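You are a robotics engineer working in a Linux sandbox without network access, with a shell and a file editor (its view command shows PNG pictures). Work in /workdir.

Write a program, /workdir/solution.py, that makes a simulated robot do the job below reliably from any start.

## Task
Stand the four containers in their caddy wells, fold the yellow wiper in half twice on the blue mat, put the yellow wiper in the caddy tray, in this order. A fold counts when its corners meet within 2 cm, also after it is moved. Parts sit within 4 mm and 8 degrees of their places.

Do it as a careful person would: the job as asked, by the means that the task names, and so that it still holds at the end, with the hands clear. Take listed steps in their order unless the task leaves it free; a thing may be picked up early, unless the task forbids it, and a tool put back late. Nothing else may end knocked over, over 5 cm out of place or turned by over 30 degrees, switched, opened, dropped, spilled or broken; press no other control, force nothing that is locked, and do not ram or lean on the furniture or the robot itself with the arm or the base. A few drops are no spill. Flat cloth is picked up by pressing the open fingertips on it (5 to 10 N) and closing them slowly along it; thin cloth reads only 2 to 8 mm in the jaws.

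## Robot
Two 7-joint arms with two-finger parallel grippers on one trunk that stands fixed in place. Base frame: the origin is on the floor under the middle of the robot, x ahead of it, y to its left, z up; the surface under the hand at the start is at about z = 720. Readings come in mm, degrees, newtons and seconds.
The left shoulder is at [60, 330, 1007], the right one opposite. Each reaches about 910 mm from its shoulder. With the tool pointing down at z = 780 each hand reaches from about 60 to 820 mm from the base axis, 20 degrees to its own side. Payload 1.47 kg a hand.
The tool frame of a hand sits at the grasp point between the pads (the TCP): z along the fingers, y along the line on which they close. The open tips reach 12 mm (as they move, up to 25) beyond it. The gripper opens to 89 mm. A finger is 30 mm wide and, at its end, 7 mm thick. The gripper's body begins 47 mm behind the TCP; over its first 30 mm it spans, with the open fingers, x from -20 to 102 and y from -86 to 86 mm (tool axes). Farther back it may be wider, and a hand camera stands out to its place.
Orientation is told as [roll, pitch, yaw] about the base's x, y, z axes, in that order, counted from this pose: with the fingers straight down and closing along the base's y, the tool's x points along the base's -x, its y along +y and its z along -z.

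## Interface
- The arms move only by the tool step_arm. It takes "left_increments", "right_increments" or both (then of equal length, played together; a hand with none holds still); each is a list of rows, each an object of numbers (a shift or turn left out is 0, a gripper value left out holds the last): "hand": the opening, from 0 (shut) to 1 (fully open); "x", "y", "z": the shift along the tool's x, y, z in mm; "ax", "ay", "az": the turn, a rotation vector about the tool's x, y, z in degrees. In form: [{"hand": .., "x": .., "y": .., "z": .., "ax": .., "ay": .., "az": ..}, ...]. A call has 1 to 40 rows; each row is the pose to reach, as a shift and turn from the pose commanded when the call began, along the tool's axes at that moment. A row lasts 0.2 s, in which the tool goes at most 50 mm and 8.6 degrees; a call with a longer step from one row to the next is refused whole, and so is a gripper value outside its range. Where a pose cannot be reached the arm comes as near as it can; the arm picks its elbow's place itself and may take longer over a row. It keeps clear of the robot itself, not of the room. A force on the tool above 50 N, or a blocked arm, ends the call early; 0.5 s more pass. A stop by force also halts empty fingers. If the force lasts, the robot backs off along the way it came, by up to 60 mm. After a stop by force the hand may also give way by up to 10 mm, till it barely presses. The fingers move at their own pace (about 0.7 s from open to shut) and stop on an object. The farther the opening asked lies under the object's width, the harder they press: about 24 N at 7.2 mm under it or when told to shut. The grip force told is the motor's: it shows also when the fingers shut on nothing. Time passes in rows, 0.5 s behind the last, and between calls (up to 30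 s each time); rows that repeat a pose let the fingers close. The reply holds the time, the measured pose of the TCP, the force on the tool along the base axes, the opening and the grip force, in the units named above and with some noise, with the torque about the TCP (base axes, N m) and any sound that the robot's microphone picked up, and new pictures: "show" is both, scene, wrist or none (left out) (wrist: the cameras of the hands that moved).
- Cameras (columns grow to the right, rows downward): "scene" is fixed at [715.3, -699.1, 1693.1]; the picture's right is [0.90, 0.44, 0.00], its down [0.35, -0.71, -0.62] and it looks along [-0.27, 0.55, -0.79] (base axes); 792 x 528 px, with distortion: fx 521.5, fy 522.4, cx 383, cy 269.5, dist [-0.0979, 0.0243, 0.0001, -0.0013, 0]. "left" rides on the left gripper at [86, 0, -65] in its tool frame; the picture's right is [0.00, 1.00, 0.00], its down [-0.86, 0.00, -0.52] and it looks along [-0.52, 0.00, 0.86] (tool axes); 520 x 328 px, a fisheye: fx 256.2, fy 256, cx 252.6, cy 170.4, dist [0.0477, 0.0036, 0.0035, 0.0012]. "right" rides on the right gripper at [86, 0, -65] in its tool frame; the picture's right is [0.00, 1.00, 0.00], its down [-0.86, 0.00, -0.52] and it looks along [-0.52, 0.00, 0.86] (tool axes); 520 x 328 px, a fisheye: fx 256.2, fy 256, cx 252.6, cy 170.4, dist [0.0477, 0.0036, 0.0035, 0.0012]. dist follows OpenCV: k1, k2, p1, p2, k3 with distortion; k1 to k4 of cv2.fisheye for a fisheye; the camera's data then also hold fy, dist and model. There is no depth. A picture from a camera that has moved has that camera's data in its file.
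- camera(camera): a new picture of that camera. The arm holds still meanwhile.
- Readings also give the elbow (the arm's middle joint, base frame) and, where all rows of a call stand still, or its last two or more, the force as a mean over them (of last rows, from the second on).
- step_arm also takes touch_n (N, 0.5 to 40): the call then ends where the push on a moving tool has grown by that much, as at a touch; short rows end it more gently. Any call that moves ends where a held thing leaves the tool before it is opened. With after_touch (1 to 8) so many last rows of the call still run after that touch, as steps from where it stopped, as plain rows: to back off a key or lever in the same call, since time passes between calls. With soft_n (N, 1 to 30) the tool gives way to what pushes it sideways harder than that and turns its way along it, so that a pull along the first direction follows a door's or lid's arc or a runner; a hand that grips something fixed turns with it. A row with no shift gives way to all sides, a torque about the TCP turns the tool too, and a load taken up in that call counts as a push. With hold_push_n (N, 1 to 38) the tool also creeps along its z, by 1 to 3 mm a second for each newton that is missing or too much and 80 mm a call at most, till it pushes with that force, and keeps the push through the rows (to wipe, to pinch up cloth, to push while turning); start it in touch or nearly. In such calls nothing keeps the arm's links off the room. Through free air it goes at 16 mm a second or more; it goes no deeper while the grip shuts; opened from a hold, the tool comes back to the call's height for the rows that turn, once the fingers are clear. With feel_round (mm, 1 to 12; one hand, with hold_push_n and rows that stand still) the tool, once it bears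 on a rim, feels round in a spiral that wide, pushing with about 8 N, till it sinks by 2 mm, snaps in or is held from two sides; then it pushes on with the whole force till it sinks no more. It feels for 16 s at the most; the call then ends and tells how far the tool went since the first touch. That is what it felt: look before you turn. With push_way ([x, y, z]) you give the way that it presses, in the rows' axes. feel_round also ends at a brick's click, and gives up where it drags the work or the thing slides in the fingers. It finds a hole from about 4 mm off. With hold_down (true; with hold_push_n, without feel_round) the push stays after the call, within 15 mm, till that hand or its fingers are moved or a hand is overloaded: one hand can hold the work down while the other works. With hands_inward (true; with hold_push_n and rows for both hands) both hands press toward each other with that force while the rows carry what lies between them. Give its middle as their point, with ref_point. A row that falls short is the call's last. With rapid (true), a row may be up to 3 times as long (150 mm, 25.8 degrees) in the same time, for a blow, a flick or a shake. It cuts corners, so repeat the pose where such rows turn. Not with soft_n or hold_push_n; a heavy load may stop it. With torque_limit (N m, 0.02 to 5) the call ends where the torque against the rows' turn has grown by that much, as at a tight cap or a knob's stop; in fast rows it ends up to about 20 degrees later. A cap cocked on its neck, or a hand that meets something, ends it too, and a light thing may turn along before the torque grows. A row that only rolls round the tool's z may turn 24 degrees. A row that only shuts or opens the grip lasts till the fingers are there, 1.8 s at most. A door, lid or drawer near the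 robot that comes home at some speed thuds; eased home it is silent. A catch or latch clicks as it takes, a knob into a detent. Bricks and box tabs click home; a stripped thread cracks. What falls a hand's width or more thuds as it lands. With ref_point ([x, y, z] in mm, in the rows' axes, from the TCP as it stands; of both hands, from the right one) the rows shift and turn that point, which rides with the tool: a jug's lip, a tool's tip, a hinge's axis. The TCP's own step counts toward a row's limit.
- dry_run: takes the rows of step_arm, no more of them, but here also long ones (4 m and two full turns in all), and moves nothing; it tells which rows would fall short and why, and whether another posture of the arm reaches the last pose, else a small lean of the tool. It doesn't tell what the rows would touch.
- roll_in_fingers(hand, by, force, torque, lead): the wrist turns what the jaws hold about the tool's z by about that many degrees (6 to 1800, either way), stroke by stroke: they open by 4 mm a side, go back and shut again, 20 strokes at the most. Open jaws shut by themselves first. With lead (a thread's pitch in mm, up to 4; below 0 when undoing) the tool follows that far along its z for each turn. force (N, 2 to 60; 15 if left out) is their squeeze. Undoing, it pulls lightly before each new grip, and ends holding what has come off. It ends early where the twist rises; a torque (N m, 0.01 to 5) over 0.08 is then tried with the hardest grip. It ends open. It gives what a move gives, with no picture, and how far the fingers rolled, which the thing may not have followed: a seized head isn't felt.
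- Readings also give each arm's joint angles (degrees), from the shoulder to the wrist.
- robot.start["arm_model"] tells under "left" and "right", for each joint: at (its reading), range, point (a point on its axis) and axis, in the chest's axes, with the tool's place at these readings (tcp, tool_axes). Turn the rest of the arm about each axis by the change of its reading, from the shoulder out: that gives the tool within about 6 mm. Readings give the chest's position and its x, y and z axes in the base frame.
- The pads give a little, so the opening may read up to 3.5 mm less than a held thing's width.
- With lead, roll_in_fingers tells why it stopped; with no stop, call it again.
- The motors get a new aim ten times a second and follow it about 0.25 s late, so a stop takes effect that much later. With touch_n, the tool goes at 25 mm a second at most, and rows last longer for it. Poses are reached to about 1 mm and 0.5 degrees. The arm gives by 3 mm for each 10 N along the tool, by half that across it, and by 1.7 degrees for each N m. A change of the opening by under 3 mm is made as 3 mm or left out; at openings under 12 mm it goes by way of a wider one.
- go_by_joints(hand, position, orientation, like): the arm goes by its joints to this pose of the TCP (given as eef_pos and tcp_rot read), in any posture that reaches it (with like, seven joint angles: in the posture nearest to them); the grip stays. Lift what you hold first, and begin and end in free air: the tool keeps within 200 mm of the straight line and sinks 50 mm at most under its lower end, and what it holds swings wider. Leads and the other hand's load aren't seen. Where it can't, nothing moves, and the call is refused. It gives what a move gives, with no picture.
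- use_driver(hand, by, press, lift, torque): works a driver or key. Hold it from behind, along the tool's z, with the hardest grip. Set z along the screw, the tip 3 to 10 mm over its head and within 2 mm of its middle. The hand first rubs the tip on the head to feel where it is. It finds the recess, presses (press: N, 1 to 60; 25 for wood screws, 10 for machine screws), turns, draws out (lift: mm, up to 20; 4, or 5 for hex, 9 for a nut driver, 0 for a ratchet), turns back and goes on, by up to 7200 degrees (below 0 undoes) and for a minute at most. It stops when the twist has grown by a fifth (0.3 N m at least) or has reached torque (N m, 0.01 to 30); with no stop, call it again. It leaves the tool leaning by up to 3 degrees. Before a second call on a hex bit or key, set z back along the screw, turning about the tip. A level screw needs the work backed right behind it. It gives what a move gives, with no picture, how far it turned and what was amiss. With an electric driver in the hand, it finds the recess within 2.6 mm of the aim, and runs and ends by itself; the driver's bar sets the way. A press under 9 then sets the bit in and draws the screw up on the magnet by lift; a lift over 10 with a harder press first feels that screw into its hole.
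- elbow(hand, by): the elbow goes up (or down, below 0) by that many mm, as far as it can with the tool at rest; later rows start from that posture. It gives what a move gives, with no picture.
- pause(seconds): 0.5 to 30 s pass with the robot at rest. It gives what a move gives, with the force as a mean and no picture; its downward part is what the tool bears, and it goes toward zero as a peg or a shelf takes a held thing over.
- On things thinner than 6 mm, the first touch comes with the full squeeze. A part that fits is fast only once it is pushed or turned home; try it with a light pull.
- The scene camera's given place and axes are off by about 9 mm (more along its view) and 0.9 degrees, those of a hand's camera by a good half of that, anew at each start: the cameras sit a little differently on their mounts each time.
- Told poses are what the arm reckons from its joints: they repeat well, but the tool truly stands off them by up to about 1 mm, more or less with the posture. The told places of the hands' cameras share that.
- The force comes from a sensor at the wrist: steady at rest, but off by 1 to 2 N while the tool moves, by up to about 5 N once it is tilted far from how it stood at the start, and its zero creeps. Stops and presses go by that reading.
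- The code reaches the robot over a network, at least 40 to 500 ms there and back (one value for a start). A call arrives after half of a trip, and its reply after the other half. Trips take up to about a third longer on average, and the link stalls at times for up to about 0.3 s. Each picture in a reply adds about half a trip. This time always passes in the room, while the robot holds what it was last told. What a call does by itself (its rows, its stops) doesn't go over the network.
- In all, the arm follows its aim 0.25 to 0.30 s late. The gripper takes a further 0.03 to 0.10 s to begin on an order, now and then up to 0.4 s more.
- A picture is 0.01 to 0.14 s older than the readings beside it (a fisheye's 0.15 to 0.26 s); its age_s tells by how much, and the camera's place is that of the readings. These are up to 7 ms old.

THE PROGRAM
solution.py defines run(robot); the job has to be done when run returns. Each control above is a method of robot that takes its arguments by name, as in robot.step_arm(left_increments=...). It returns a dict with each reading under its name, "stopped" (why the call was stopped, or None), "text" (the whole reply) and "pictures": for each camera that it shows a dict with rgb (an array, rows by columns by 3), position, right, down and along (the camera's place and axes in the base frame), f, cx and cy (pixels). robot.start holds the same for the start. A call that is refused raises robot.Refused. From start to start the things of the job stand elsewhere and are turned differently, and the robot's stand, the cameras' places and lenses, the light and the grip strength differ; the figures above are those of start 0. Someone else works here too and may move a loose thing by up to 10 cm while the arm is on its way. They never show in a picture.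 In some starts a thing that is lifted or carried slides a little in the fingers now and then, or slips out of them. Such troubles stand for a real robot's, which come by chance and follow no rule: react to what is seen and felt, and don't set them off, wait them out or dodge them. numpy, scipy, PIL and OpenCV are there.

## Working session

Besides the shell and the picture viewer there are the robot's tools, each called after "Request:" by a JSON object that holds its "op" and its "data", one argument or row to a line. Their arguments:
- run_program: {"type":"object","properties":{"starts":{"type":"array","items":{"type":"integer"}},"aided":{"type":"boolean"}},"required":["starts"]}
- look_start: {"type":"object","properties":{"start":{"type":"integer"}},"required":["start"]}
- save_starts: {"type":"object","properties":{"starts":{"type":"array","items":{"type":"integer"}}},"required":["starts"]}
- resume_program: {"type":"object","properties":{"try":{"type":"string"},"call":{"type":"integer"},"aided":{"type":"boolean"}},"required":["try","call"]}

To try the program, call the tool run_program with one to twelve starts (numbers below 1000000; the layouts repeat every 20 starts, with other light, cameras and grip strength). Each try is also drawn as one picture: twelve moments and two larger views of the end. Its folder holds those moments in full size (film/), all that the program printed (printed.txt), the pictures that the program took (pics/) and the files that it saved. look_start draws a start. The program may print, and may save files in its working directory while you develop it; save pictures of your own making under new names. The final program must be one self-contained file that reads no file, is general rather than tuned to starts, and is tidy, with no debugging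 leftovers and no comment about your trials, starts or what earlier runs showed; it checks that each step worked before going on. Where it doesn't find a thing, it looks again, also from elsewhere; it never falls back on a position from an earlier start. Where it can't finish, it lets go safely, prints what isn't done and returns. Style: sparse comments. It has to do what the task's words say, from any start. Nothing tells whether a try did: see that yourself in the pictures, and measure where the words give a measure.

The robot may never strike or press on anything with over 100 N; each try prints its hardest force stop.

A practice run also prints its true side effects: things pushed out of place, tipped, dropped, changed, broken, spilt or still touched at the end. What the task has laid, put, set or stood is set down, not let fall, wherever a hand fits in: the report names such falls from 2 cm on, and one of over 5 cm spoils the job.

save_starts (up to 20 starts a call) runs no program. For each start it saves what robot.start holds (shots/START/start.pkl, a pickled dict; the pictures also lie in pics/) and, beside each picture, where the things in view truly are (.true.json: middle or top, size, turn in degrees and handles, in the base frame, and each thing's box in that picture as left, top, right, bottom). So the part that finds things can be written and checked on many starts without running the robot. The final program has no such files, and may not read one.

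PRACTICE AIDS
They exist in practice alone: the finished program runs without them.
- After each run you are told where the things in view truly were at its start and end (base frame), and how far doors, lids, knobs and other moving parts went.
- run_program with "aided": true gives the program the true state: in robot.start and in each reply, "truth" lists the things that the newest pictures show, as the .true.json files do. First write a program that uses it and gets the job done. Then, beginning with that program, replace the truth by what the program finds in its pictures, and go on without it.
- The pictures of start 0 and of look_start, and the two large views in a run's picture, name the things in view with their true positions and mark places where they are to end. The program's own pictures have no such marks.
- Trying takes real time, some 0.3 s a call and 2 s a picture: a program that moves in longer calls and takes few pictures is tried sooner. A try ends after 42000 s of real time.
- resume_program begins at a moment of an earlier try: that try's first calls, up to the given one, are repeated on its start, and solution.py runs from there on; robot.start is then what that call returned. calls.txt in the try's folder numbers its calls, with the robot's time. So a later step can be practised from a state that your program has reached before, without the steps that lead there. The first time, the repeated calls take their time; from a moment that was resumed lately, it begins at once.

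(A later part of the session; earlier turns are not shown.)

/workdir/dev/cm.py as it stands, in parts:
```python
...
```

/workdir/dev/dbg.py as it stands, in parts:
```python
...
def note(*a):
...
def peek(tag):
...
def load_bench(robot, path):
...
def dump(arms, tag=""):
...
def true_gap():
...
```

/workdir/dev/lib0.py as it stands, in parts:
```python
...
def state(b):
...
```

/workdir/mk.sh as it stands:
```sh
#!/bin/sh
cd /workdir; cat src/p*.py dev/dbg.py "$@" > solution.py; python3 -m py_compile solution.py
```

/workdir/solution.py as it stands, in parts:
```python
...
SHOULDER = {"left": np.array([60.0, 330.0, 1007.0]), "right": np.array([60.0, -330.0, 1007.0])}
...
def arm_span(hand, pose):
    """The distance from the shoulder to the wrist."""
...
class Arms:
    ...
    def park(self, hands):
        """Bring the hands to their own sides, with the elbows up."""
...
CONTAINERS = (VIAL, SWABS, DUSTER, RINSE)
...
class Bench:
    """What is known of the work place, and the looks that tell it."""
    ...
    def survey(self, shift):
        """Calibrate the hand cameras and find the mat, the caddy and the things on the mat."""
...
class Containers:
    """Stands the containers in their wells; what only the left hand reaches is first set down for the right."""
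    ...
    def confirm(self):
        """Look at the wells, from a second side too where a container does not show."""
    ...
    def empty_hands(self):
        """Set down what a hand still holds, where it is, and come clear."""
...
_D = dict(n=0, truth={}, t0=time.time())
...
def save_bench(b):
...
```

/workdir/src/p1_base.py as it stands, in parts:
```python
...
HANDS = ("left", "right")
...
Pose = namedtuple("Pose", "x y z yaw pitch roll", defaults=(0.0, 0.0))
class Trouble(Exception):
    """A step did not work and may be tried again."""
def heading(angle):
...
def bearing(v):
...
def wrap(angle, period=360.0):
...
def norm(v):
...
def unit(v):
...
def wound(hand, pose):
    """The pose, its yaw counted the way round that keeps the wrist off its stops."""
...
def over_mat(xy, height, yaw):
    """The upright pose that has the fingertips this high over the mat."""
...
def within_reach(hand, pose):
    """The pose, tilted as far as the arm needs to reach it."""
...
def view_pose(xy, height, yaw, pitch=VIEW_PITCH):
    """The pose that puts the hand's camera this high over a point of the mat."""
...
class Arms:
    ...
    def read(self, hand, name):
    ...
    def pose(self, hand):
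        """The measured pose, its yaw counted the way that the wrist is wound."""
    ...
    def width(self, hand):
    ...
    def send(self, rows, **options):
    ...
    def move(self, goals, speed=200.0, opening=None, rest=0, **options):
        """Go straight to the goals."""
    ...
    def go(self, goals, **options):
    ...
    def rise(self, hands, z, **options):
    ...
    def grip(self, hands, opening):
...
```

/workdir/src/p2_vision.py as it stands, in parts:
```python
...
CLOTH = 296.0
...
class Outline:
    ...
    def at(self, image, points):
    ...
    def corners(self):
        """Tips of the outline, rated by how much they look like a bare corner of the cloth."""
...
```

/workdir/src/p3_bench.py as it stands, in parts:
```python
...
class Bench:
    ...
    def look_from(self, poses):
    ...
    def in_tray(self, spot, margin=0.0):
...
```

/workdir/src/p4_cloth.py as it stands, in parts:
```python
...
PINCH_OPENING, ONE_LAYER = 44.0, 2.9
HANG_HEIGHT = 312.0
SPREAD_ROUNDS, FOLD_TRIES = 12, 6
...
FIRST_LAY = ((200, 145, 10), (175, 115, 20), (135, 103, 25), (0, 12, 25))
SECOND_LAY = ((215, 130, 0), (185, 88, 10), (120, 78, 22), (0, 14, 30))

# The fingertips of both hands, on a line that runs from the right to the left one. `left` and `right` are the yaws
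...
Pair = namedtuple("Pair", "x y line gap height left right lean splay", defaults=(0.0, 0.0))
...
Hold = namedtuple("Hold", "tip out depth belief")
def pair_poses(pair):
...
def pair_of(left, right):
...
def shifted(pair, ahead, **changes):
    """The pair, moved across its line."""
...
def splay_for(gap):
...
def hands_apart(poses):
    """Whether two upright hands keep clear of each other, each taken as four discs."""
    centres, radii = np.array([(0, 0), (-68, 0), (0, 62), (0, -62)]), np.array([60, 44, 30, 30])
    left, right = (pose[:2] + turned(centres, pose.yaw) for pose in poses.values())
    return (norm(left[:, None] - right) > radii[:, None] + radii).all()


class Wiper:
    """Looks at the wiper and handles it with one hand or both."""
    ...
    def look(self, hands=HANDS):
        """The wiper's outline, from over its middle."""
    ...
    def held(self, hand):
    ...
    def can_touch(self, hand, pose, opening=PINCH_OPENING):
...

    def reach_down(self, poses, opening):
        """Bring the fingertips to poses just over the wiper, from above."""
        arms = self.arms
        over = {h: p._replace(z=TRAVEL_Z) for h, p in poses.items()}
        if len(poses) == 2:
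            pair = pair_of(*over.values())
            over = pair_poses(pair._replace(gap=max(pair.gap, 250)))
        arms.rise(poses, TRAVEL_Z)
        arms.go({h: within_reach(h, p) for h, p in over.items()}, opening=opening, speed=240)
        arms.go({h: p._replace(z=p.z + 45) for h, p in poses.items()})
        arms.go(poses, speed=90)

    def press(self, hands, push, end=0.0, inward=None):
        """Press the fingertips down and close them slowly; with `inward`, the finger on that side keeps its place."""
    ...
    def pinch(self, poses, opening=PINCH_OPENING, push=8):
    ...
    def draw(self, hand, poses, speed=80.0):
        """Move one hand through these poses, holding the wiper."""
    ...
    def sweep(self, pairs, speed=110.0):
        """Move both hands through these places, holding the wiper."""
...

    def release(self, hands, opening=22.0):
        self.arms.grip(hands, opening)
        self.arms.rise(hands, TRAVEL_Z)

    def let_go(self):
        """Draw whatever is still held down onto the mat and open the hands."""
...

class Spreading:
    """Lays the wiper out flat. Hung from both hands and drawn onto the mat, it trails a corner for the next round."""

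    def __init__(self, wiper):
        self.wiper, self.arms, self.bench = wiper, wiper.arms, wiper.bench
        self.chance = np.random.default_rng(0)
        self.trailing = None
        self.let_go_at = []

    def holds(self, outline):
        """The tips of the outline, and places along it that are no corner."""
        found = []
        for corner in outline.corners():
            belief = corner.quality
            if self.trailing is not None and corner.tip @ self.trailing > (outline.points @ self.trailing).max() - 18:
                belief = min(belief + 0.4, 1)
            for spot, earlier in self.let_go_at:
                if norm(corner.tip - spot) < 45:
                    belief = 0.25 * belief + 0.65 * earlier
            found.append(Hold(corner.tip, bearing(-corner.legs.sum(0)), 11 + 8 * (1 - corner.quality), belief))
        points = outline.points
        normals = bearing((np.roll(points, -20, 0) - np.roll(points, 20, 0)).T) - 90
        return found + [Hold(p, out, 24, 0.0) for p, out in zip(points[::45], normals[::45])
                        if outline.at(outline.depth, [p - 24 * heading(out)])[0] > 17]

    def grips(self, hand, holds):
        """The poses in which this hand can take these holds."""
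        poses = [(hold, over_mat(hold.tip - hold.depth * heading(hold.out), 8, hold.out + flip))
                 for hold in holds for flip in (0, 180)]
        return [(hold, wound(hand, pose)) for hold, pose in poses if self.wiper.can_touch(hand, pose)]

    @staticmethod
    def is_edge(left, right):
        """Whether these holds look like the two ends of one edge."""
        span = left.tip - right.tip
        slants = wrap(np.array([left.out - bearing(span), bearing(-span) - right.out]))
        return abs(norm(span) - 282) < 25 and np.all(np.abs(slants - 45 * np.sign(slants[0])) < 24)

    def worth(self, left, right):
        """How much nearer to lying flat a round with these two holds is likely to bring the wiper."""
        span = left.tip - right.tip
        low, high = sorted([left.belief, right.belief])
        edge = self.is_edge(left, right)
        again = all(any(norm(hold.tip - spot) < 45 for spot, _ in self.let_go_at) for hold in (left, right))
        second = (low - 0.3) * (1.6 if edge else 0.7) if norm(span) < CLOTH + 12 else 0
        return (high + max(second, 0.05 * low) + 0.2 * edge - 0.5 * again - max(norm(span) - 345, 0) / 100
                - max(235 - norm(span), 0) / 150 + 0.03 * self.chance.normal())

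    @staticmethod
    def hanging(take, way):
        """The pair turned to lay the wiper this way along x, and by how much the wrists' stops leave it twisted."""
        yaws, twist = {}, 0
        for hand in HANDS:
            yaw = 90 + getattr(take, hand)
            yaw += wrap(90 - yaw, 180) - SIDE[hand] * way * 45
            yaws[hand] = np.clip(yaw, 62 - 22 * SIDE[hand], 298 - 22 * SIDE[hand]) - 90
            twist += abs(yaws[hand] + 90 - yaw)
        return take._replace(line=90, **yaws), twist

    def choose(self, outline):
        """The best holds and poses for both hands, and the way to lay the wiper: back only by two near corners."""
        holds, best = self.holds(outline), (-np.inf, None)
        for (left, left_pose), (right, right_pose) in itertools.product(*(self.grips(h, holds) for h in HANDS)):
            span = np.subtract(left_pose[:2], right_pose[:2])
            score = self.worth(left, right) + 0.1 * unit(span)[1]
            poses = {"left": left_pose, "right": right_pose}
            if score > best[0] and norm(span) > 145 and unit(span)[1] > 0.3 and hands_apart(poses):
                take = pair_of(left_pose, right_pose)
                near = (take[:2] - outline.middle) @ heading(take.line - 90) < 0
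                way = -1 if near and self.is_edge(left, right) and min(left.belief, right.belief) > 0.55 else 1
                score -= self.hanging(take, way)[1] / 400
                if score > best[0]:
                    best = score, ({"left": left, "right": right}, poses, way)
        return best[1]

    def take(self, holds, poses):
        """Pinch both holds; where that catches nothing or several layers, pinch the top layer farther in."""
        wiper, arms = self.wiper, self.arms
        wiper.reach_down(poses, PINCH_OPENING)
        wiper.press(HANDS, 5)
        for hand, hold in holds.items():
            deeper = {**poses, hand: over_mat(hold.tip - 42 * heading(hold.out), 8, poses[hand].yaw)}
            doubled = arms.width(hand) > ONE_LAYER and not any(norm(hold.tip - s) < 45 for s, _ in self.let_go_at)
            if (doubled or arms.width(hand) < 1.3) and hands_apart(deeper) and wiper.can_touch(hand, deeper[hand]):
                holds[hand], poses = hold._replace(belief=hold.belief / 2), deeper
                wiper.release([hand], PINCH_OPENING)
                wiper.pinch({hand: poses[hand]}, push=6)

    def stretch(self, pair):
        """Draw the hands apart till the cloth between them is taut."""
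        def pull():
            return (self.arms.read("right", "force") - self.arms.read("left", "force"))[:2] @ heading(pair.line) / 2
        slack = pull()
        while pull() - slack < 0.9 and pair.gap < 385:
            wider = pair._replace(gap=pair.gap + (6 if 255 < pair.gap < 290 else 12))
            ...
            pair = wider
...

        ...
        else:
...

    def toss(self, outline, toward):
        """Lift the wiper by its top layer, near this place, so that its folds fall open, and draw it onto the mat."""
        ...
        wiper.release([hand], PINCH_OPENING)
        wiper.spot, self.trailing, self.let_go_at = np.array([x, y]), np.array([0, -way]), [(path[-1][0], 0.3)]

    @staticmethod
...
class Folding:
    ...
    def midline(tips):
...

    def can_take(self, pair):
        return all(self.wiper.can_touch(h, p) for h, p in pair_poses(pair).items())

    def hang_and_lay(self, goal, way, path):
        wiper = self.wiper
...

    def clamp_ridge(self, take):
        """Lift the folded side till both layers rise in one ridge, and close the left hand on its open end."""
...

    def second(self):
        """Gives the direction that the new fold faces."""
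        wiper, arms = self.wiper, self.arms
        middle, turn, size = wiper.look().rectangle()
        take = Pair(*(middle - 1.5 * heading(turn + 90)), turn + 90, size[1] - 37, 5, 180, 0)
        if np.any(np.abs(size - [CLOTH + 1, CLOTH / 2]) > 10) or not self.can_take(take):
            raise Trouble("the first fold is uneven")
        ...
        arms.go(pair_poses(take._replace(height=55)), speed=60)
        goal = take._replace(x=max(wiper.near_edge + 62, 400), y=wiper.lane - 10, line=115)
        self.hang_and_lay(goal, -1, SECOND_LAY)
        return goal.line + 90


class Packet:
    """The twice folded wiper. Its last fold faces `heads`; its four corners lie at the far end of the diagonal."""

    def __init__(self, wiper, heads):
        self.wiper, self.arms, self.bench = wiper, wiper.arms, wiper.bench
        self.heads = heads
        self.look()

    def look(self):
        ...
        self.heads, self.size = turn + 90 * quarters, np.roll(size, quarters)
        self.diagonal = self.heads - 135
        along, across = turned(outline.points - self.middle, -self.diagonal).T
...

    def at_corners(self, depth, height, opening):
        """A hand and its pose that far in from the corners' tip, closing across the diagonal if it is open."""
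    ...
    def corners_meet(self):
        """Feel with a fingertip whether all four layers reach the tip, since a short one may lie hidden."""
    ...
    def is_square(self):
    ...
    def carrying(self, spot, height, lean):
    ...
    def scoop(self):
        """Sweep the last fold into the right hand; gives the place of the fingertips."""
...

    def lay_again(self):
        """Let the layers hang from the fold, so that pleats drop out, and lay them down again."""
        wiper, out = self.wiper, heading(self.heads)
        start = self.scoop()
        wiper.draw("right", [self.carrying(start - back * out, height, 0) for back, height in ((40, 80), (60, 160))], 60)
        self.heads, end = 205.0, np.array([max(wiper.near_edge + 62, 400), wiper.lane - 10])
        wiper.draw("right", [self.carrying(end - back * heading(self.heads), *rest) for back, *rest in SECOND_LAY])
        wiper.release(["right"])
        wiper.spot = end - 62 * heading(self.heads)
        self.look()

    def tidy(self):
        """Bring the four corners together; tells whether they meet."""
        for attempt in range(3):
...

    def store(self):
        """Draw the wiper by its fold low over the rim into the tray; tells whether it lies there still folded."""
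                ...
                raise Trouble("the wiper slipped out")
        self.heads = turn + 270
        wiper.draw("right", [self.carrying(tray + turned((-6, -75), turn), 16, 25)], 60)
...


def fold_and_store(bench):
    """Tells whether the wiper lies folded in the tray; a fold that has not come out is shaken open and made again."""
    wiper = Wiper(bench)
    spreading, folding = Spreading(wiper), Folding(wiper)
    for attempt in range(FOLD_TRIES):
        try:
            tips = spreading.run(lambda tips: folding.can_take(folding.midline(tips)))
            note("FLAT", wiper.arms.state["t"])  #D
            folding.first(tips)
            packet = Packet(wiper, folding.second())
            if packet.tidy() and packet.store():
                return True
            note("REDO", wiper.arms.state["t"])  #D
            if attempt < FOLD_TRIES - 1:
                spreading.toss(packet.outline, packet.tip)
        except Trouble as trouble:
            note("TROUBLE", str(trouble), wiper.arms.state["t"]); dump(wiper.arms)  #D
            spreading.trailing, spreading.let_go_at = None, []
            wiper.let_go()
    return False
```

View /workdir/dev/m.png

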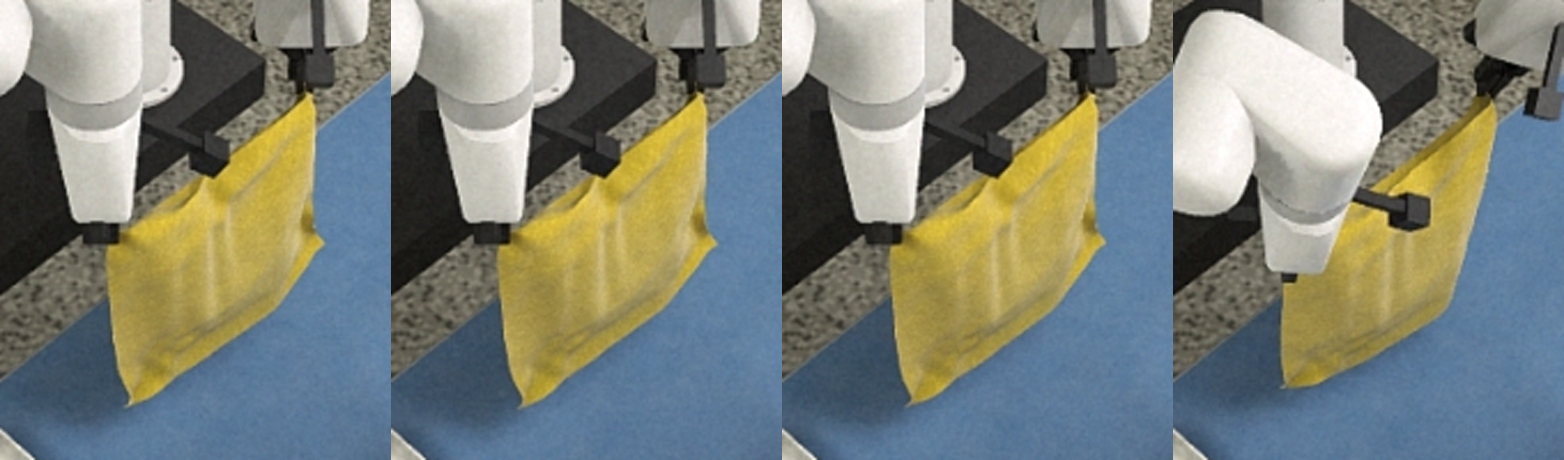

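```bash
cd /workdir && cp src/p4_cloth.py dev/p4_v2.py && python3 - <<'E'
p='src/p4_cloth.py'; s=open(p).read()
a=s.index('class Spreading:'); b=s.index('    def toss(self')
s=s[:a]+'''class Spreading:
    """Lays the wiper out. Hung from both hands and drawn onto the mat, it trails a corner for the next round."""

    def __init__(self, wiper):
        self.wiper, self.arms, self.bench = wiper, wiper.arms, wiper.bench
        self.chance = np.random.default_rng(0)
        self.forget()

    def forget(self):
        self.trailing, self.let_go_at, self.too_thick = np.zeros(2), [], []

    def holds(self, outline):
        """The tips of the outline, and places along it that are no corner."""
        found, points = [], outline.points
        for corner in outline.corners():
            belief = corner.quality
            if self.trailing.any() and corner.tip @ self.trailing > (points @ self.trailing).max() - 18:
                belief = min(belief + 0.4, 1)
            for spot, earlier in self.let_go_at:
                if norm(corner.tip - spot) < 45:
                    belief = 0.25 * belief + 0.65 * earlier
            found.append(Hold(corner.tip, bearing(-corner.legs.sum(0)), 14 + 6 * (1 - corner.quality), belief))
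        normals = bearing((np.roll(points, -20, 0) - np.roll(points, 20, 0)).T) - 90
        found += [Hold(p, out, 24, 0.0) for p, out in zip(points[::45], normals[::45])
                  if outline.at(outline.depth, [p - 24 * heading(out)])[0] > 17]
        return [hold for hold in found if all(norm(hold.tip - spot) > 55 for spot in self.too_thick)]

    def grips(self, hand, holds):
        """The poses in which this hand can take these holds."""
        poses = [(hold, over_mat(hold.tip - hold.depth * heading(hold.out), 8, hold.out + flip))
                 for hold in holds for flip in (0, 180)]
        return [(hold, wound(hand, pose)) for hold, pose in poses if self.wiper.can_touch(hand, pose)]

    @staticmethod
    def across_the_mat(pair):
        """The pair with its line along y, as far as the wrists can turn along."""
        return pair._replace(line=90, left=np.clip(pair.left, -50, 186), right=np.clip(pair.right, -6, 230))

    @staticmethod
    def way(holds, take):
        """The way along x to lay the wiper so that a corner which is held does not end up turned over."""
        best = max(holds, key=lambda hold: hold.belief)
        return -1 if best.belief > 0.5 and np.sin(np.radians(best.out - take.line)) > 0.25 else 1

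    def worth(self, left, right):
        """How much nearer to lying flat a round with these two holds is likely to bring the wiper."""
        span = left.tip - right.tip
        low, high = sorted([left.belief, right.belief])
        slants = wrap(np.array([left.out - bearing(span), bearing(-span) - right.out]))
        edge = abs(norm(span) - 286) < 20 and np.all(np.abs(slants - 45 * np.sign(slants[0])) < 26)
        again = all(any(norm(hold.tip - spot) < 45 for spot, _ in self.let_go_at) for hold in (left, right))
        second = (low - 0.3) * (2.0 if edge else 0.5) if norm(span) < CLOTH + 12 else 0
        return (high + max(second, 0.05 * low) + 0.2 * edge - 0.5 * again - max(norm(span) - 345, 0) / 100
                - max(200 - norm(span), 0) / 200 + 0.03 * self.chance.normal())

    def choose(self, outline):
        """The best holds and poses for both hands."""
        holds, best = self.holds(outline), (-np.inf, None)
        for (left, left_pose), (right, right_pose) in itertools.product(*(self.grips(h, holds) for h in HANDS)):
            span = np.subtract(left_pose[:2], right_pose[:2])
            score = self.worth(left, right) + 0.15 * unit(span)[1]
            poses = {"left": left_pose, "right": right_pose}
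            if score > best[0] and norm(span) > 145 and span[1] > 190 - 0.8 * norm(span) and hands_apart(poses):
                take = pair_of(left_pose, right_pose)
                twist = np.abs(np.subtract(self.across_the_mat(take), take)[5:]).sum()
                score -= twist / 200 + 0.12 * (self.way((left, right), take) < 0)
                if score > best[0]:
                    best = score, ({"left": left, "right": right}, poses)
        return best[1]

    def take(self, holds, poses):
        """Pinch both holds; tells whether they are worth keeping, which a wad of layers is not."""
        wiper, arms = self.wiper, self.arms
        wiper.reach_down(poses, PINCH_OPENING)
        wiper.press(HANDS, 7)
        for hand, hold in holds.items():
            if arms.width(hand) < 1.3:
                arms.rise([hand], 775, opening=PINCH_OPENING)
                arms.go({hand: over_mat(poses[hand][:2] - 10 * heading(hold.out), 8, poses[hand].yaw)}, speed=60)
                wiper.press([hand], 9)
        thick = [hold.tip for hand, hold in holds.items()
                 if not wiper.held(hand) or arms.width(hand) > ONE_LAYER + 2 * len(self.too_thick) + 2 * (hold.belief < 0.5)]
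        if thick:
            self.too_thick += thick
            wiper.release(HANDS, 34)
        return not thick

    def stretch(self, pair):
        """Draw the hands apart till the cloth between them is taut."""
        def pull():
            return (self.arms.read("right", "force") - self.arms.read("left", "force"))[:2] @ heading(pair.line) / 2
        slack = pull()
        while pull() - slack < 0.9 and pair.gap < 385:
            wider = pair._replace(gap=pair.gap + (6 if 245 < pair.gap < 285 else 10))
            self.wiper.sweep([pair, wider], 60)
            pair = wider
        note("  stretch", pair.gap, pull(), slack)  #D
        return pair._replace(gap=pair.gap - 7)

    def hang_and_lay(self, holds):
        """Let the wiper hang taut, then draw it onto the mat."""
        wiper = self.wiper
        take = wiper.pair()
        high = take._replace(x=np.clip(take.x, 400, 560), height=190, gap=take.gap - 15, splay=splay_for(take.gap - 15))
        hang = self.across_the_mat(high)._replace(x=min(high.x, 500), y=wiper.lane, height=HANG_HEIGHT)
        wiper.sweep([take, take._replace(height=50, splay=high.splay), high, hang], 130)
        hang = self.stretch(hang)
        peek("hang")  #D
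        whole_edge = min(hold.belief for hold in holds.values()) > 0.5 and 245 < hang.gap < 285
        upper_face = self.way(holds.values(), take)
        way = 1 if whole_edge else upper_face
        note("  way", way, upper_face)  #D
        end = hang._replace(y=hang.y + max(hang.gap - 270, 0) / 2, splay=splay_for(hang.gap), height=20)
        if way > 0:
            path = wiper.over_the_edge(end._replace(height=HANG_HEIGHT), 120)
            end = end._replace(x=min(wiper.near_edge + 310, 705))
        else:
            end = end._replace(x=max(wiper.near_edge + 38, 295))
            path = [shifted(end, 330, height=296), shifted(end, 290, height=272), shifted(end, 17, height=24)]
        wiper.sweep([hang, *path, end])
        self.arms.grip(HANDS, 11 + max(self.arms.width(h) for h in HANDS))
        clear = pair_poses(shifted(end, 24 * way, gap=end.gap + 48, height=12))
        self.arms.move({h: within_reach(h, pose) for h, pose in clear.items()}, speed=40)
        wiper.release(HANDS, 34)
        wiper.spot = np.array(shifted(end, -way * 125)[:2])
        self.forget()
        self.trailing = np.array([-way, 0])
        self.let_go_at = [(pose[:2], holds[h].belief * (1 if way == upper_face else 0.3)) for h, pose in pair_poses(end).items()]

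'''+s[b:]
s=s.replace("""        wiper.spot, self.trailing, self.let_go_at = np.array([x, y]), np.array([0, -way]), [(path[-1][0], 0.3)]
""","""        self.forget()
        wiper.spot, self.trailing, self.let_go_at = np.array([x, y]), np.array([0, -way]), [(path[-1][0], 0.3)]
""")
a=s.index('    @staticmethod\n    def flat_corners'); b=s.index('    def clamp_ridge')
s=s[:a]+'''    def midline(self, outline):
        """The pair at both ends of the middle line, if a whole edge was wiped and the wiper lies flat from there on."""
        tips = sorted((c.tip for c in outline.corners() if c.quality > 0.4), key=lambda tip: tip[0])[:2]
        if self.trailing[0] >= 0 or len(tips) < 2 or abs(norm(tips[0] - tips[1]) - CLOTH) > 9:
            return None
        tips.sort(key=lambda tip: -tip[1])
        ends = []
        for tip, way in zip(tips, (-1, 1)):
            side = np.roll(outline.points, -norm(outline.points - tip).argmin(), 0)[::way]
            ends.append([side[np.argmax(norm(side - tip) > length)] for length in (CLOTH / 2 - 1, 205)])
        (left, _), (right, _) = ends
        take = Pair(*(left + right) / 2, bearing(left - right), norm(left - right) - 28, 8, 180, 180)
        note("  midline?", norm(tips[0] - tips[1]), norm(np.subtract(*ends)), np.array(take))  #D
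        flat = np.all(np.abs(norm(np.subtract(*ends)) - CLOTH + 8) < (12, 20))
        return take if flat and self.wiper.can_take(take) else None

    def run(self):
        """Spread the wiper till it can be folded; gives the pair that takes it for that."""
        wiper, areas = self.wiper, []
        for count in range(SPREAD_ROUNDS):
            outline = wiper.look()
            take = self.midline(outline)
            if take:
                self.forget()
                return take
            if not self.too_thick:
                areas.append(outline.area / CLOTH ** 2)
            stuck = len(areas) > 2 and np.ptp(areas[-3:]) < 0.03 or len(self.too_thick) > 4
            choice = None if stuck or self.bench.in_tray(outline.middle, -40) else self.choose(outline)
            note("ROUND", count, "area", outline.area / CLOTH ** 2, "t", self.arms.state["t"], choice and [(h.tip.round().tolist(), round(h.out), round(float(h.belief), 2)) for h in choice[0].values()], stuck)  #D
            try:
                if choice is None:
                    areas = []
                    self.toss(outline, outline.middle)
                elif self.take(*choice):
                    self.hang_and_lay(choice[0])
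            except Trouble as trouble:
                note("TROUBLE", str(trouble), self.arms.state["t"]); dump(self.arms)  #D
                self.forget()
                wiper.let_go()
        raise Trouble("the wiper does not lie flat")


class Folding:
    """Folds the wiper in half by lifting it at both ends of the fold line and laying the halves down together."""

    def __init__(self, wiper):
        self.wiper, self.arms, self.bench = wiper, wiper.arms, wiper.bench

    def first(self, take):
        """Leaves a strip that points away from the robot, with the fold on its right."""
        wiper = self.wiper
        wiper.pinch(pair_poses(take))
        hang = take._replace(height=158, gap=CLOTH - 30)
        goal = shifted(hang._replace(x=max(wiper.near_edge + 172, 450), y=max(wiper.lane + 40, 0.36 * wiper.near_edge),
                                     line=12), 62)
        wiper.sweep([wiper.pair(), hang], 80)
        peek("fold hang")  #D
        wiped = wiper.over_the_edge(hang._replace(y=wiper.lane), 55)
        path = [shifted(goal, -back, height=height, lean=-lean) for back, height, lean in FIRST_LAY]
        wiper.sweep([hang, *wiped, shifted(wiped[-1], 50, height=150), path[0]], 90)
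        peek("wiped")  #D
        for leg in zip(path, path[1:]):
            wiper.sweep(leg, 80)
        wiper.release(HANDS)
        wiper.spot = np.array(shifted(goal, -62)[:2])

'''+s[b:]
s=s.replace("not self.can_take(take):","not wiper.can_take(take):")
s=s.replace('''        goal = take._replace(x=max(wiper.near_edge + 62, 400), y=wiper.lane - 10, line=115)
        self.hang_and_lay(goal, -1, SECOND_LAY)
        return goal.line + 90
''','''        hang = take._replace(height=158)
        wiper.sweep([take._replace(height=55), hang], 80)
        peek("fold hang")  #D
        wiped = wiper.over_the_edge(hang._replace(y=wiper.lane - 20), 55)
        goal = wiped[-1]._replace(x=max(wiper.near_edge + 190, 470), height=14, lean=-30)
        wiper.sweep([hang, *wiped[:2]], 80); peek("edge")  #D
        wiper.sweep([*wiped[1:], goal], 80)
        wiper.release(HANDS)
        wiper.spot = np.array(shifted(goal, -62)[:2])
        return 0.0
''')
s=s.replace('''    def reach_down(self''','''    def can_take(self, pair):
        return all(self.can_touch(h, pose) for h, pose in pair_poses(pair).items())

    def reach_down(self''')
s=s.replace('''    def release(self, hands''','''    def over_the_edge(self, hang, low):
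        """The way down in front of the bench and back over its edge, which wipes out hems and pleats."""
        back = hang._replace(x=self.near_edge - 45, line=90, lean=-22)
        return [back, back._replace(height=low), shifted(back, 150, height=min(low, 70))]

    def release(self, hands''')
s=s.replace("self.diagonal = self.heads - 135","self.diagonal = self.heads + 135")
s=s.replace('''        self.heads, end = 205.0, np.array([max(wiper.near_edge + 62, 400), wiper.lane - 10])
''','''        self.heads, end = 0.0, np.array([max(wiper.near_edge + 250, 520), wiper.lane - 20])
''')
s=s.replace("self.heads = turn + 270","self.heads = turn - 90")
open(p,'w').write(s)
E
cat > dev/m5.py <<'E'
def run(robot):
    b = load_bench(robot, "/workdir/runs/022_start4/bench.pkl")
    w = Wiper(b); w.spot = np.array([450., 140.])
    try:
        p = Packet(w, Folding(w).second())
        note("RESULT", p.tidy() and p.store(), b.arms.state["t"])
    except Exception as t:
        import traceback; note("CRASH", traceback.format_exc()[-900:]); dump(b.arms)
E
./mk.sh dev/m5.py
```

```text
(no output)
```

Request:
{"op": "resume_program", "data": {
  "try": "050_start4",
  "call": 216,
  "aided": true
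}}

```text
start 4: the program ran to its end; ended at 526 s after 70 calls; force stops 0; side effects: none; picture: runs/109_start4/film.png
truly, at the start (base frame, mm): rinse bottle middle [343.0, 574.0, 790.0], turned -36.0 degrees; swab canister middle [376.0, 434.0, 773.0], turned 156.0 degrees; duster can middle [426.0, 246.0, 782.0], turned -12.0 degrees; lens fluid vial middle [636.0, 189.0, 764.0], turned 6.0 degrees; yellow wiper middle [407.0, 59.0, 734.0], its own corners [[439.0, 111.0, 721.0], [511.0, 81.0, 739.0], [327.0, -43.0, 721.0], [357.0, 141.0, 721.0]], 33% lying open; blue mat top [480.0, 70.0, 720.0], turned -90.0 degrees; caddy tray top [420.0, -240.0, 724.0], turned -90.0 degrees; wipe-down caddy middle [456.0, -240.0, 737.0], turned -90.0 degrees; laser line leaflet middle [791.0, 50.0, 853.0], turned 90.0 degrees
truly, at the end (base frame, mm): rinse bottle middle [561.0, -158.0, 794.0], turned -37.0 degrees; swab canister middle [560.0, -335.0, 777.0], turned 156.0 degrees; duster can middle [561.0, -276.0, 786.0], turned -11.0 degrees; lens fluid vial middle [560.0, -220.0, 768.0], turned 7.0 degrees; yellow wiper middle [419.0, -252.0, 728.0], its own corners [[486.0, -176.0, 728.0], [487.0, -180.0, 731.0], [486.0, -181.0, 725.0], [483.0, -179.0, 726.0]], 26% lying open; blue mat top [480.0, 70.0, 720.0], turned -90.0 degrees; caddy tray top [420.0, -240.0, 724.0], turned -90.0 degrees; wipe-down caddy middle [456.0, -240.0, 737.0], turned -90.0 degrees
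```

```bash
cd /workdir; cat runs/109_start4/log.txt | sed 's/np.float64//g' | cut -c1-220 && python3 dev/cm.py 310 109
```

```text
  T v1 second [[312,127,721],[315,130,724],[601,208,722],[598,202,721]] d [5,296,7,296,300,292] 0.52
  T v2 second [[312,127,721],[315,130,724],[601,208,722],[598,202,721]] d [5,296,7,296,300,292] 0.52
  rect [475.6  97.8] 15.24 [298.  146.5]
  press {'right': (3.5, 746.7)}
  T tent [[333,113,721],[337,116,724],[593,171,723],[592,170,721]] d [6,262,2,265,266,261] 0.41
  T clamped 7.2 [[345,127,721],[351,129,723],[579,177,723],[578,176,721]] d [7,233,2,238,239,232] 0.37
  T fold hang [[476,170,762],[471,169,770],[497,171,767],[489,174,766]] d [9,26,9,14,22,19] 0.09
  T edge [[236,152,657],[233,152,666],[259,150,661],[251,154,660]] d [9,27,9,15,23,19] 0.09
  T v4 __init__ [[351,158,724],[358,159,727],[357,158,721],[355,156,723]] d [8,6,3,5,7,6] 0.25
  rect [423.   82.4] -3.03 [150.5 146. ]
  PACKET size [150.5 146. ] fan 0.74 heads -3.03 true ([[2, -2, -2, -2], [2, -4, -2, 0]], 8)
    feel 55 4.40 1.30
    feel 27 5.70 1.30
    feel 22 5.40 2.30
    feel 17 5.60 2.50
    feel 12 5.40 2.60
  press {'right': (4.3, 748.2)}
  T v5 store [[486,-176,728],[487,-180,731],[486,-181,725],[483,-179,726]] d [5,6,4,5,6,6] 0.26
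  rect [ 416.5 -254.2] 2.18 [148.  151.5]
  PACKET size [151.5 148. ] fan 1.59 heads -87.82 true ([[1, -1, -2, -3], [2, -1, -1, 2]], 6)
CRASH Traceback (most recent call last):
  File "solution.py", line 1854, in run
    note("RESULT", p.tidy() and p.store(), b.arms.state["t"])
                                ~~~~~~~^^
  File "solution.py", line 1746, in store
    return bench.in_tray(self.outline.points, -2).all() and self.corners_meet() and self.is_square()
                                                            ~~~~~~~~~~~~~~~~~^^
  File "solution.py", line 1671, in corners_meet
    hand, pose = self.at_corners(30, 14, 0)
                 ~~~~~~~~~~~~~~~^^^^^^^^^^^
  File "solution.py", line 1654, in at_corners
    raise Trouble("the wiper's corners cannot be reached")
<run_path>.Trouble: the wiper's corners cannot be reached

  DUMP  None []
     left [400.1 432.4 979.  222.1  -0.1   0.3] [-36.7 -23.9  17.5 137.2   8.   66.   18.3] [  11.   273.9 1295. ] 0.00
     right [ 353.5 -233.2 1030.9  180.2   19.3   -0.1] [-132.9   52.7  162.6  150.6  -26.8   66.1   42.1] [ -66.  -488.8 1224.8] 88.70
```

View /workdir/dev/m.png

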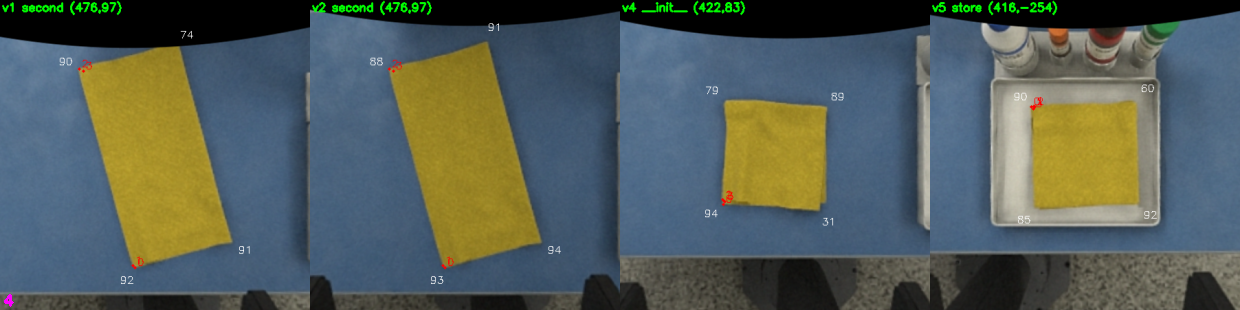

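```bash
cd /workdir && python3 - <<'E'
p='src/p4_cloth.py'; s=open(p).read()
s=s.replace("""SECOND_LAY = ((215, 130, 0), (185, 88, 10), (120, 78, 22), (0, 14, 30))
""","")
a=s.index('    def lay_again(self):'); b=s.index('    def tidy(self')
s=s[:a]+'''    def lay_again(self):
        """Let the layers hang from the fold and draw them over the edge of the bench once more."""
        wiper, out = self.wiper, heading(self.heads)
        start = self.scoop()
        wiper.draw("right", [self.carrying(start - back * out, height, 0) for back, height in ((40, 80), (60, 160))], 60)
        self.heads, edge, y = 0.0, wiper.near_edge, wiper.lane - 20
        path = ((edge - 45, 160, 15), (edge - 45, 60, 22), (edge + 105, 50, 25), (max(edge + 190, 470), 14, 30))
        wiper.draw("right", [self.carrying((x, y), height, lean) for x, height, lean in path])
        wiper.release(["right"])
        wiper.spot = np.array([path[-1][0] - 62, y])
        self.look()

'''+s[b:]
s=s.replace("return bench.in_tray(self.outline.points, -2).all() and self.corners_meet() and self.is_square()","return bench.in_tray(self.outline.points, -2).all() and self.is_square()")
s=s.replace('''    """Whether two upright hands keep clear of each other, each taken as four discs."""
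''','''    """Whether two upright hands, each taken as four discs, keep clear of each other and of the other arm."""
    for hand, other in itertools.permutations(HANDS):
        arm = np.linspace(SHOULDER[other][:2], poses[other][:2], 20)
        if norm(arm - poses[hand][:2]).min() < 0.6 * (arm_span(other, poses[other]) - 350):
            return False
''')
s=s.replace('''                self.forget()
                wiper.let_go()
        raise Trouble("the wiper does not lie flat")''','''                if choice:
                    self.too_thick.append(min(choice[0].values(), key=lambda hold: hold.belief).tip)
                wiper.let_go()
        raise Trouble("the wiper does not lie flat")''').replace("too_thick","bad_spots")
a=s.index('def fold_and_store')
s=s[:a]+'''def fold_and_store(bench):
    """Tells whether the wiper lies folded in the tray; a fold that has not come out is shaken open and made again."""
    wiper = Wiper(bench)
    spreading, folding = Spreading(wiper), Folding(wiper)
    for attempt in range(FOLD_TRIES):
        try:
            take = spreading.run()
            note("FLAT", wiper.arms.state["t"])  #D
            folding.first(take)
            folding.second()
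            packet = Packet(wiper)
            if packet.tidy() and packet.store():
                return True
            note("REDO", wiper.arms.state["t"])  #D
            if attempt < FOLD_TRIES - 1:
                spreading.toss(packet.outline, packet.tip)
        except Trouble as trouble:
            note("TROUBLE", str(trouble), wiper.arms.state["t"]); dump(wiper.arms)  #D
            print(f"Trying again, since {trouble}.")
            spreading.forget()
            wiper.let_go()
    return False


# ---------------------------------------------------------------- the job

def do_job(bench, to_do):
    """Work off the steps in their order, striking each from the list once it is seen to be done."""
    for shift in (0, 70, -40, 130):
        try:
            bench.survey(shift)
            break
        except Trouble as trouble:
            print(f"Looking again, since {trouble}.")
    else:
        raise Trouble("the mat and the caddy were not found")
    containers = Containers(bench)
    containers.run()
    save_bench(bench); note("CLOTH", len(bench.seated), bench.arms.state["t"], bench.middle, bench.caddy)  #D
    for container in bench.seated:
        del to_do[container]
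    if len(bench.seated) == len(CONTAINERS) and fold_and_store(bench):
        del to_do["wiper"]
        containers.confirm()
        to_do.update({c: f"the {c.name} has left its well" for c in CONTAINERS if c not in bench.seated})


def run(robot):
    bench = Bench(robot)
    to_do = {c: f"the {c.name} does not stand in its well" for c in CONTAINERS}
    to_do["wiper"] = "the wiper does not lie folded in the tray"
    try:
        do_job(bench, to_do)
    except (Trouble, robot.Refused) as trouble:
        print(f"Giving up, since {trouble}.")
        Containers(bench).empty_hands()
    bench.arms.park(HANDS)
    note("RESULT", not to_do, bench.arms.state["t"])  #D
    print("Not done: " + "; ".join(to_do.values()) + "." if to_do else "Done.")
'''
s=s.replace('''        """Gives the direction that the new fold faces."""
''','''        """Leaves a packet with the new fold on its far side."""
''').replace("""        wiper.spot = np.array(shifted(goal, -62)[:2])
        return 0.0
""","""        wiper.spot = np.array(shifted(goal, -62)[:2])
""").replace("""    def __init__(self, wiper, heads):""","""    def __init__(self, wiper):""").replace("self.heads = heads\n","self.heads = 0.0\n")
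s=s.replace('''        wiper.sweep([hang, *wiped[:2]], 80); peek("edge")  #D
        wiper.sweep([*wiped[1:], goal], 80)
''','''        wiper.sweep([hang, *wiped, goal], 80)
''')
open(p,'w').write(s)
E
cat > dev/m2.py <<'E'
SPREAD_ROUNDS, FOLD_TRIES = 9, 1
_run = run
def run(robot):
    try:
        _run(robot)
    except Exception as t:
        import traceback; note("CRASH", traceback.format_exc()[-900:])
    note("wall", time.time() - _D["t0"])
E
cat > dev/m6.py <<'E'
SPREAD_ROUNDS, FOLD_TRIES = 3, 1
def run(robot):
    b = load_bench(robot, "/workdir/runs/022_start4/bench.pkl")
    b.heap = np.array([[470., 100.]])
    _f = Spreading.__init__
    def init(self, w): _f(self, w); self.trailing = np.array([-1, 0])
    Spreading.__init__ = init
    try:
        note("RESULT", fold_and_store(b), b.arms.state["t"])
    except Exception as t:
        import traceback; note("CRASH", traceback.format_exc()[-900:]); dump(b.arms)
E
./mk.sh dev/m6.py; python3 -m pyflakes solution.py 2>/dev/null | head
```

```text
(no output)
```

Request:
{"op": "resume_program", "data": {
  "try": "106_start4",
  "call": 214,
  "aided": true
}}

```text
start 4: the program ran to its end; ended at 648 s after 98 calls; force stops 0; side effects: none; picture: runs/110_start4/film.png
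truly, at the start (base frame, mm): rinse bottle middle [343.0, 574.0, 790.0], turned -36.0 degrees; swab canister middle [376.0, 434.0, 773.0], turned 156.0 degrees; duster can middle [426.0, 246.0, 782.0], turned -12.0 degrees; lens fluid vial middle [636.0, 189.0, 764.0], turned 6.0 degrees; yellow wiper middle [407.0, 59.0, 734.0], its own corners [[439.0, 111.0, 721.0], [511.0, 81.0, 739.0], [327.0, -43.0, 721.0], [357.0, 141.0, 721.0]], 33% lying open; blue mat top [480.0, 70.0, 720.0], turned -90.0 degrees; caddy tray top [420.0, -240.0, 724.0], turned -90.0 degrees; wipe-down caddy middle [456.0, -240.0, 737.0], turned -90.0 degrees; laser line leaflet middle [791.0, 50.0, 853.0], turned 90.0 degrees
truly, at the end (base frame, mm): rinse bottle middle [561.0, -158.0, 794.0], turned -37.0 degrees; swab canister middle [560.0, -335.0, 777.0], turned 156.0 degrees; duster can middle [561.0, -276.0, 786.0], turned -11.0 degrees; lens fluid vial middle [560.0, -220.0, 768.0], turned 7.0 degrees; yellow wiper middle [371.0, 73.0, 727.0], its own corners [[251.0, -34.0, 707.0], [251.0, 79.0, 716.0], [363.0, 160.0, 731.0], [342.0, 163.0, 727.0]], 37% lying open; blue mat top [480.0, 70.0, 720.0], turned -90.0 degrees; caddy tray top [420.0, -240.0, 724.0], turned -90.0 degrees
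```

```bash
cd /workdir; cat runs/110_start4/log.txt | sed 's/np.float64//g' | cut -c1-220 && python3 dev/cm.py 310 110
```

```text
  T v1 run [[354,236,721],[373,-56,721],[563,-39,742],[542,232,723]] d [293,192,272,188,346,334] 0.74
  midline? 294.22 [272.6 264.3] [512.  101.   93.7 244.6   8.  180.  180.    0.    0. ]
ROUND 0 area 0.73 t 441.60 [([356.0, 238.0], 133, 1.0), ([375.0, -56.0], -125, 0.93)] False
  press {'left': (2.3, 746.0), 'right': (2.0, 746.0)}
  stretch 268.85 1.10 0.10
  T hang [[389,247,1031],[395,-42,1042],[421,-34,771],[431,256,794]] d [289,272,291,241,384,389] 0.15
  way 1 -1
  T v2 run [[601,239,735],[603,-49,736],[331,-21,728],[369,270,721]] d [288,274,294,234,375,396] 0.90
  midline? 292.04 [286.2 282.9] [498.4 106.5  81.8 258.2   8.  180.  180.    0.    0. ]
FLAT 478.20
  press {'left': (2.3, 745.9), 'right': (2.3, 746.3)}
  T fold hang [[537,248,741],[493,-39,749],[473,-42,744],[521,247,740]] d [290,21,293,16,297,288] 0.09
  T wiped [[566,298,730],[283,225,736],[276,242,736],[563,300,734]] d [292,18,293,5,295,290] 0.10
  T v3 second [[579,239,721],[291,175,721],[291,173,733],[576,240,721]] d [295,12,293,3,296,292] 0.51
  rect [449.4 136.3] 12.56 [295.5 146. ]
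  press {'right': (4.1, 746.8)}
  T tent [[574,212,721],[311,142,721],[313,139,732],[571,213,721]] d [272,12,269,3,271,270] 0.39
  T clamped 7.2 [[556,217,721],[323,155,721],[324,153,730],[553,218,722]] d [241,9,238,3,241,238] 0.37
  T fold hang [[461,206,765],[409,183,761],[393,198,776],[486,210,776]] d [57,27,94,28,69,83] 0.11
  T v5 __init__ [[354,140,724],[353,146,722],[354,147,743],[371,157,738]] d [6,21,20,28,20,26] 0.25
  rect [424.5  79.2] -0.20 [148.  145.5]
  PACKET size [148.  145.5] fan 3.68 heads -0.20 true ([[-6, -1, -1, -6], [7, 3, 2, -17]], 28)
    feel 55 5.10 1.40
    feel 27 6.90 1.50
    feel 22 7.20 1.80
    feel 17 6.70 2.20
    feel 12 6.60 1.80
  press {'right': (10.7, 748.7)}
  T v6 lay_again [[251,-34,707],[251,79,716],[363,160,731],[342,163,727]] d [113,139,22,218,225,124] 0.37
  rect [371.   67.6] 7.27 [229. 149.]
  PACKET size [229. 149.] fan 92.82 heads 7.27 true ([[-68, 1, -38, -19], [139, 50, -83, -72]], 225)
REDO 647.10
RESULT False 647.10
```

View /workdir/dev/m.png

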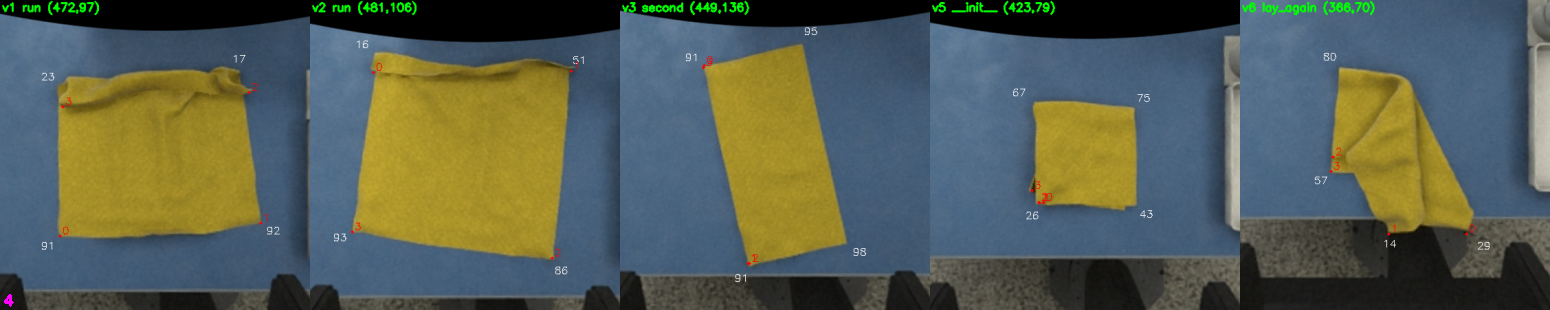

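```bash
cd /workdir && grep camera runs/110_start4/calls.txt | tail -4 | tr '\n' ';'
cat > dev/m5.py <<'E'
def run(robot):
    b = load_bench(robot, "/workdir/runs/022_start4/bench.pkl")
    w = Wiper(b); w.spot = np.array([424., 79.]); arms = b.arms
    def st(tag): peek(tag); note("    gap", true_gap())
    try:
        p = Packet(w)
        def close():
            b.look_from({"right": view_pose(p.tip + [-10, -75], 150, 90, 10)})
        close()
        hand, pose = p.at_corners(50, 7.5, 0)
        w.reach_down({hand: pose}, 0)
        arms.go({hand: Pose(*(p.tip + 8 * heading(p.diagonal)), *pose[2:])}, speed=30)
        arms.rise([hand], 800); st("stroke 7.5")
        for depth, force in ((28, 5), (20, 5), (12, 5), (6, 8)):
            over = Pose(*(p.tip - depth * heading(p.diagonal)), *pose[2:])
            arms.go({hand: pose._replace(z=790)}); arms.go({hand: pose}); arms.go({hand: over}, speed=30)
            arms.send({hand: [{"z": 0.0}] * 6}, hold_push_n=force)
            arms.rise([hand], 790); st("press %d" % depth)
        p.look(); close()
    except Exception as t:
        import traceback; note("CRASH", traceback.format_exc()[-900:]); dump(b.arms)
E
./mk.sh dev/m5.py
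```

```text
264 554.1 s camera;267 558.3 s camera;273 579.1 s camera;312 647.3 s camera;
```

Request:
{"op": "resume_program", "data": {
  "try": "110_start4",
  "call": 273,
  "aided": true
}}

```text
start 4: the program ran to its end; ended at 638 s after 42 calls; force stops 0; side effects: none; picture: runs/111_start4/film.png
truly, at the start (base frame, mm): rinse bottle middle [343.0, 574.0, 790.0], turned -36.0 degrees; swab canister middle [376.0, 434.0, 773.0], turned 156.0 degrees; duster can middle [426.0, 246.0, 782.0], turned -12.0 degrees; lens fluid vial middle [636.0, 189.0, 764.0], turned 6.0 degrees; yellow wiper middle [407.0, 59.0, 734.0], its own corners [[439.0, 111.0, 721.0], [511.0, 81.0, 739.0], [327.0, -43.0, 721.0], [357.0, 141.0, 721.0]], 33% lying open; blue mat top [480.0, 70.0, 720.0], turned -90.0 degrees; caddy tray top [420.0, -240.0, 724.0], turned -90.0 degrees; wipe-down caddy middle [456.0, -240.0, 737.0], turned -90.0 degrees; laser line leaflet middle [791.0, 50.0, 853.0], turned 90.0 degrees
truly, at the end (base frame, mm): rinse bottle middle [561.0, -158.0, 794.0], turned -37.0 degrees; swab canister middle [560.0, -335.0, 777.0], turned 156.0 degrees; duster can middle [561.0, -276.0, 786.0], turned -11.0 degrees; lens fluid vial middle [560.0, -220.0, 768.0], turned 7.0 degrees; yellow wiper middle [384.0, 127.0, 725.0], its own corners [[312.0, 179.0, 731.0], [309.0, 184.0, 729.0], [313.0, 180.0, 751.0], [328.0, 199.0, 735.0]], 25% lying open; blue mat top [480.0, 70.0, 720.0], turned -90.0 degrees; caddy tray top [420.0, -240.0, 724.0], turned -90.0 degrees
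```

```bash
cd /workdir; cat runs/111_start4/log.txt | sed 's/np.float64//g' | cut -c1-220 && python3 dev/vm.py 111:1,2,3,4
```

```text
  T v1 __init__ [[354,140,724],[353,146,722],[354,147,743],[371,157,738]] d [6,21,20,28,20,26] 0.25
  rect [424.4  79.2] -0.35 [148.  145.5]
  PACKET size [148.  145.5] fan 2.20 heads -0.35 true ([[-6, -1, -1, -6], [7, 3, 2, -17]], 28)
  T stroke 7.5 [[311,173,726],[309,183,721],[310,181,743],[328,198,735]] d [11,22,26,32,19,28] 0.25
    gap 31.54
  T press 28 [[311,174,727],[310,183,721],[310,181,744],[328,198,736]] d [11,23,26,31,18,28] 0.25
    gap 30.76
  T press 20 [[311,174,727],[310,184,721],[311,181,744],[328,198,736]] d [12,23,25,31,18,27] 0.25
    gap 30.76
  T press 12 [[312,175,728],[310,184,723],[311,181,746],[328,198,736]] d [10,23,26,29,19,26] 0.25
    gap 29.14
  T press 6 [[312,179,731],[309,184,729],[313,180,751],[328,199,735]] d [6,23,29,26,20,25] 0.25
    gap 29.02
  T v3 run [[312,179,731],[309,184,729],[313,180,751],[328,199,735]] d [6,23,29,26,20,25] 0.25
  rect [386.2 123.9] 3.84 [149.  150.5]
  PACKET size [149.  150.5] fan 6.27 heads 3.84 true ([[-8, -2, -8, -7], [9, 7, 7, -17]], 29)
```

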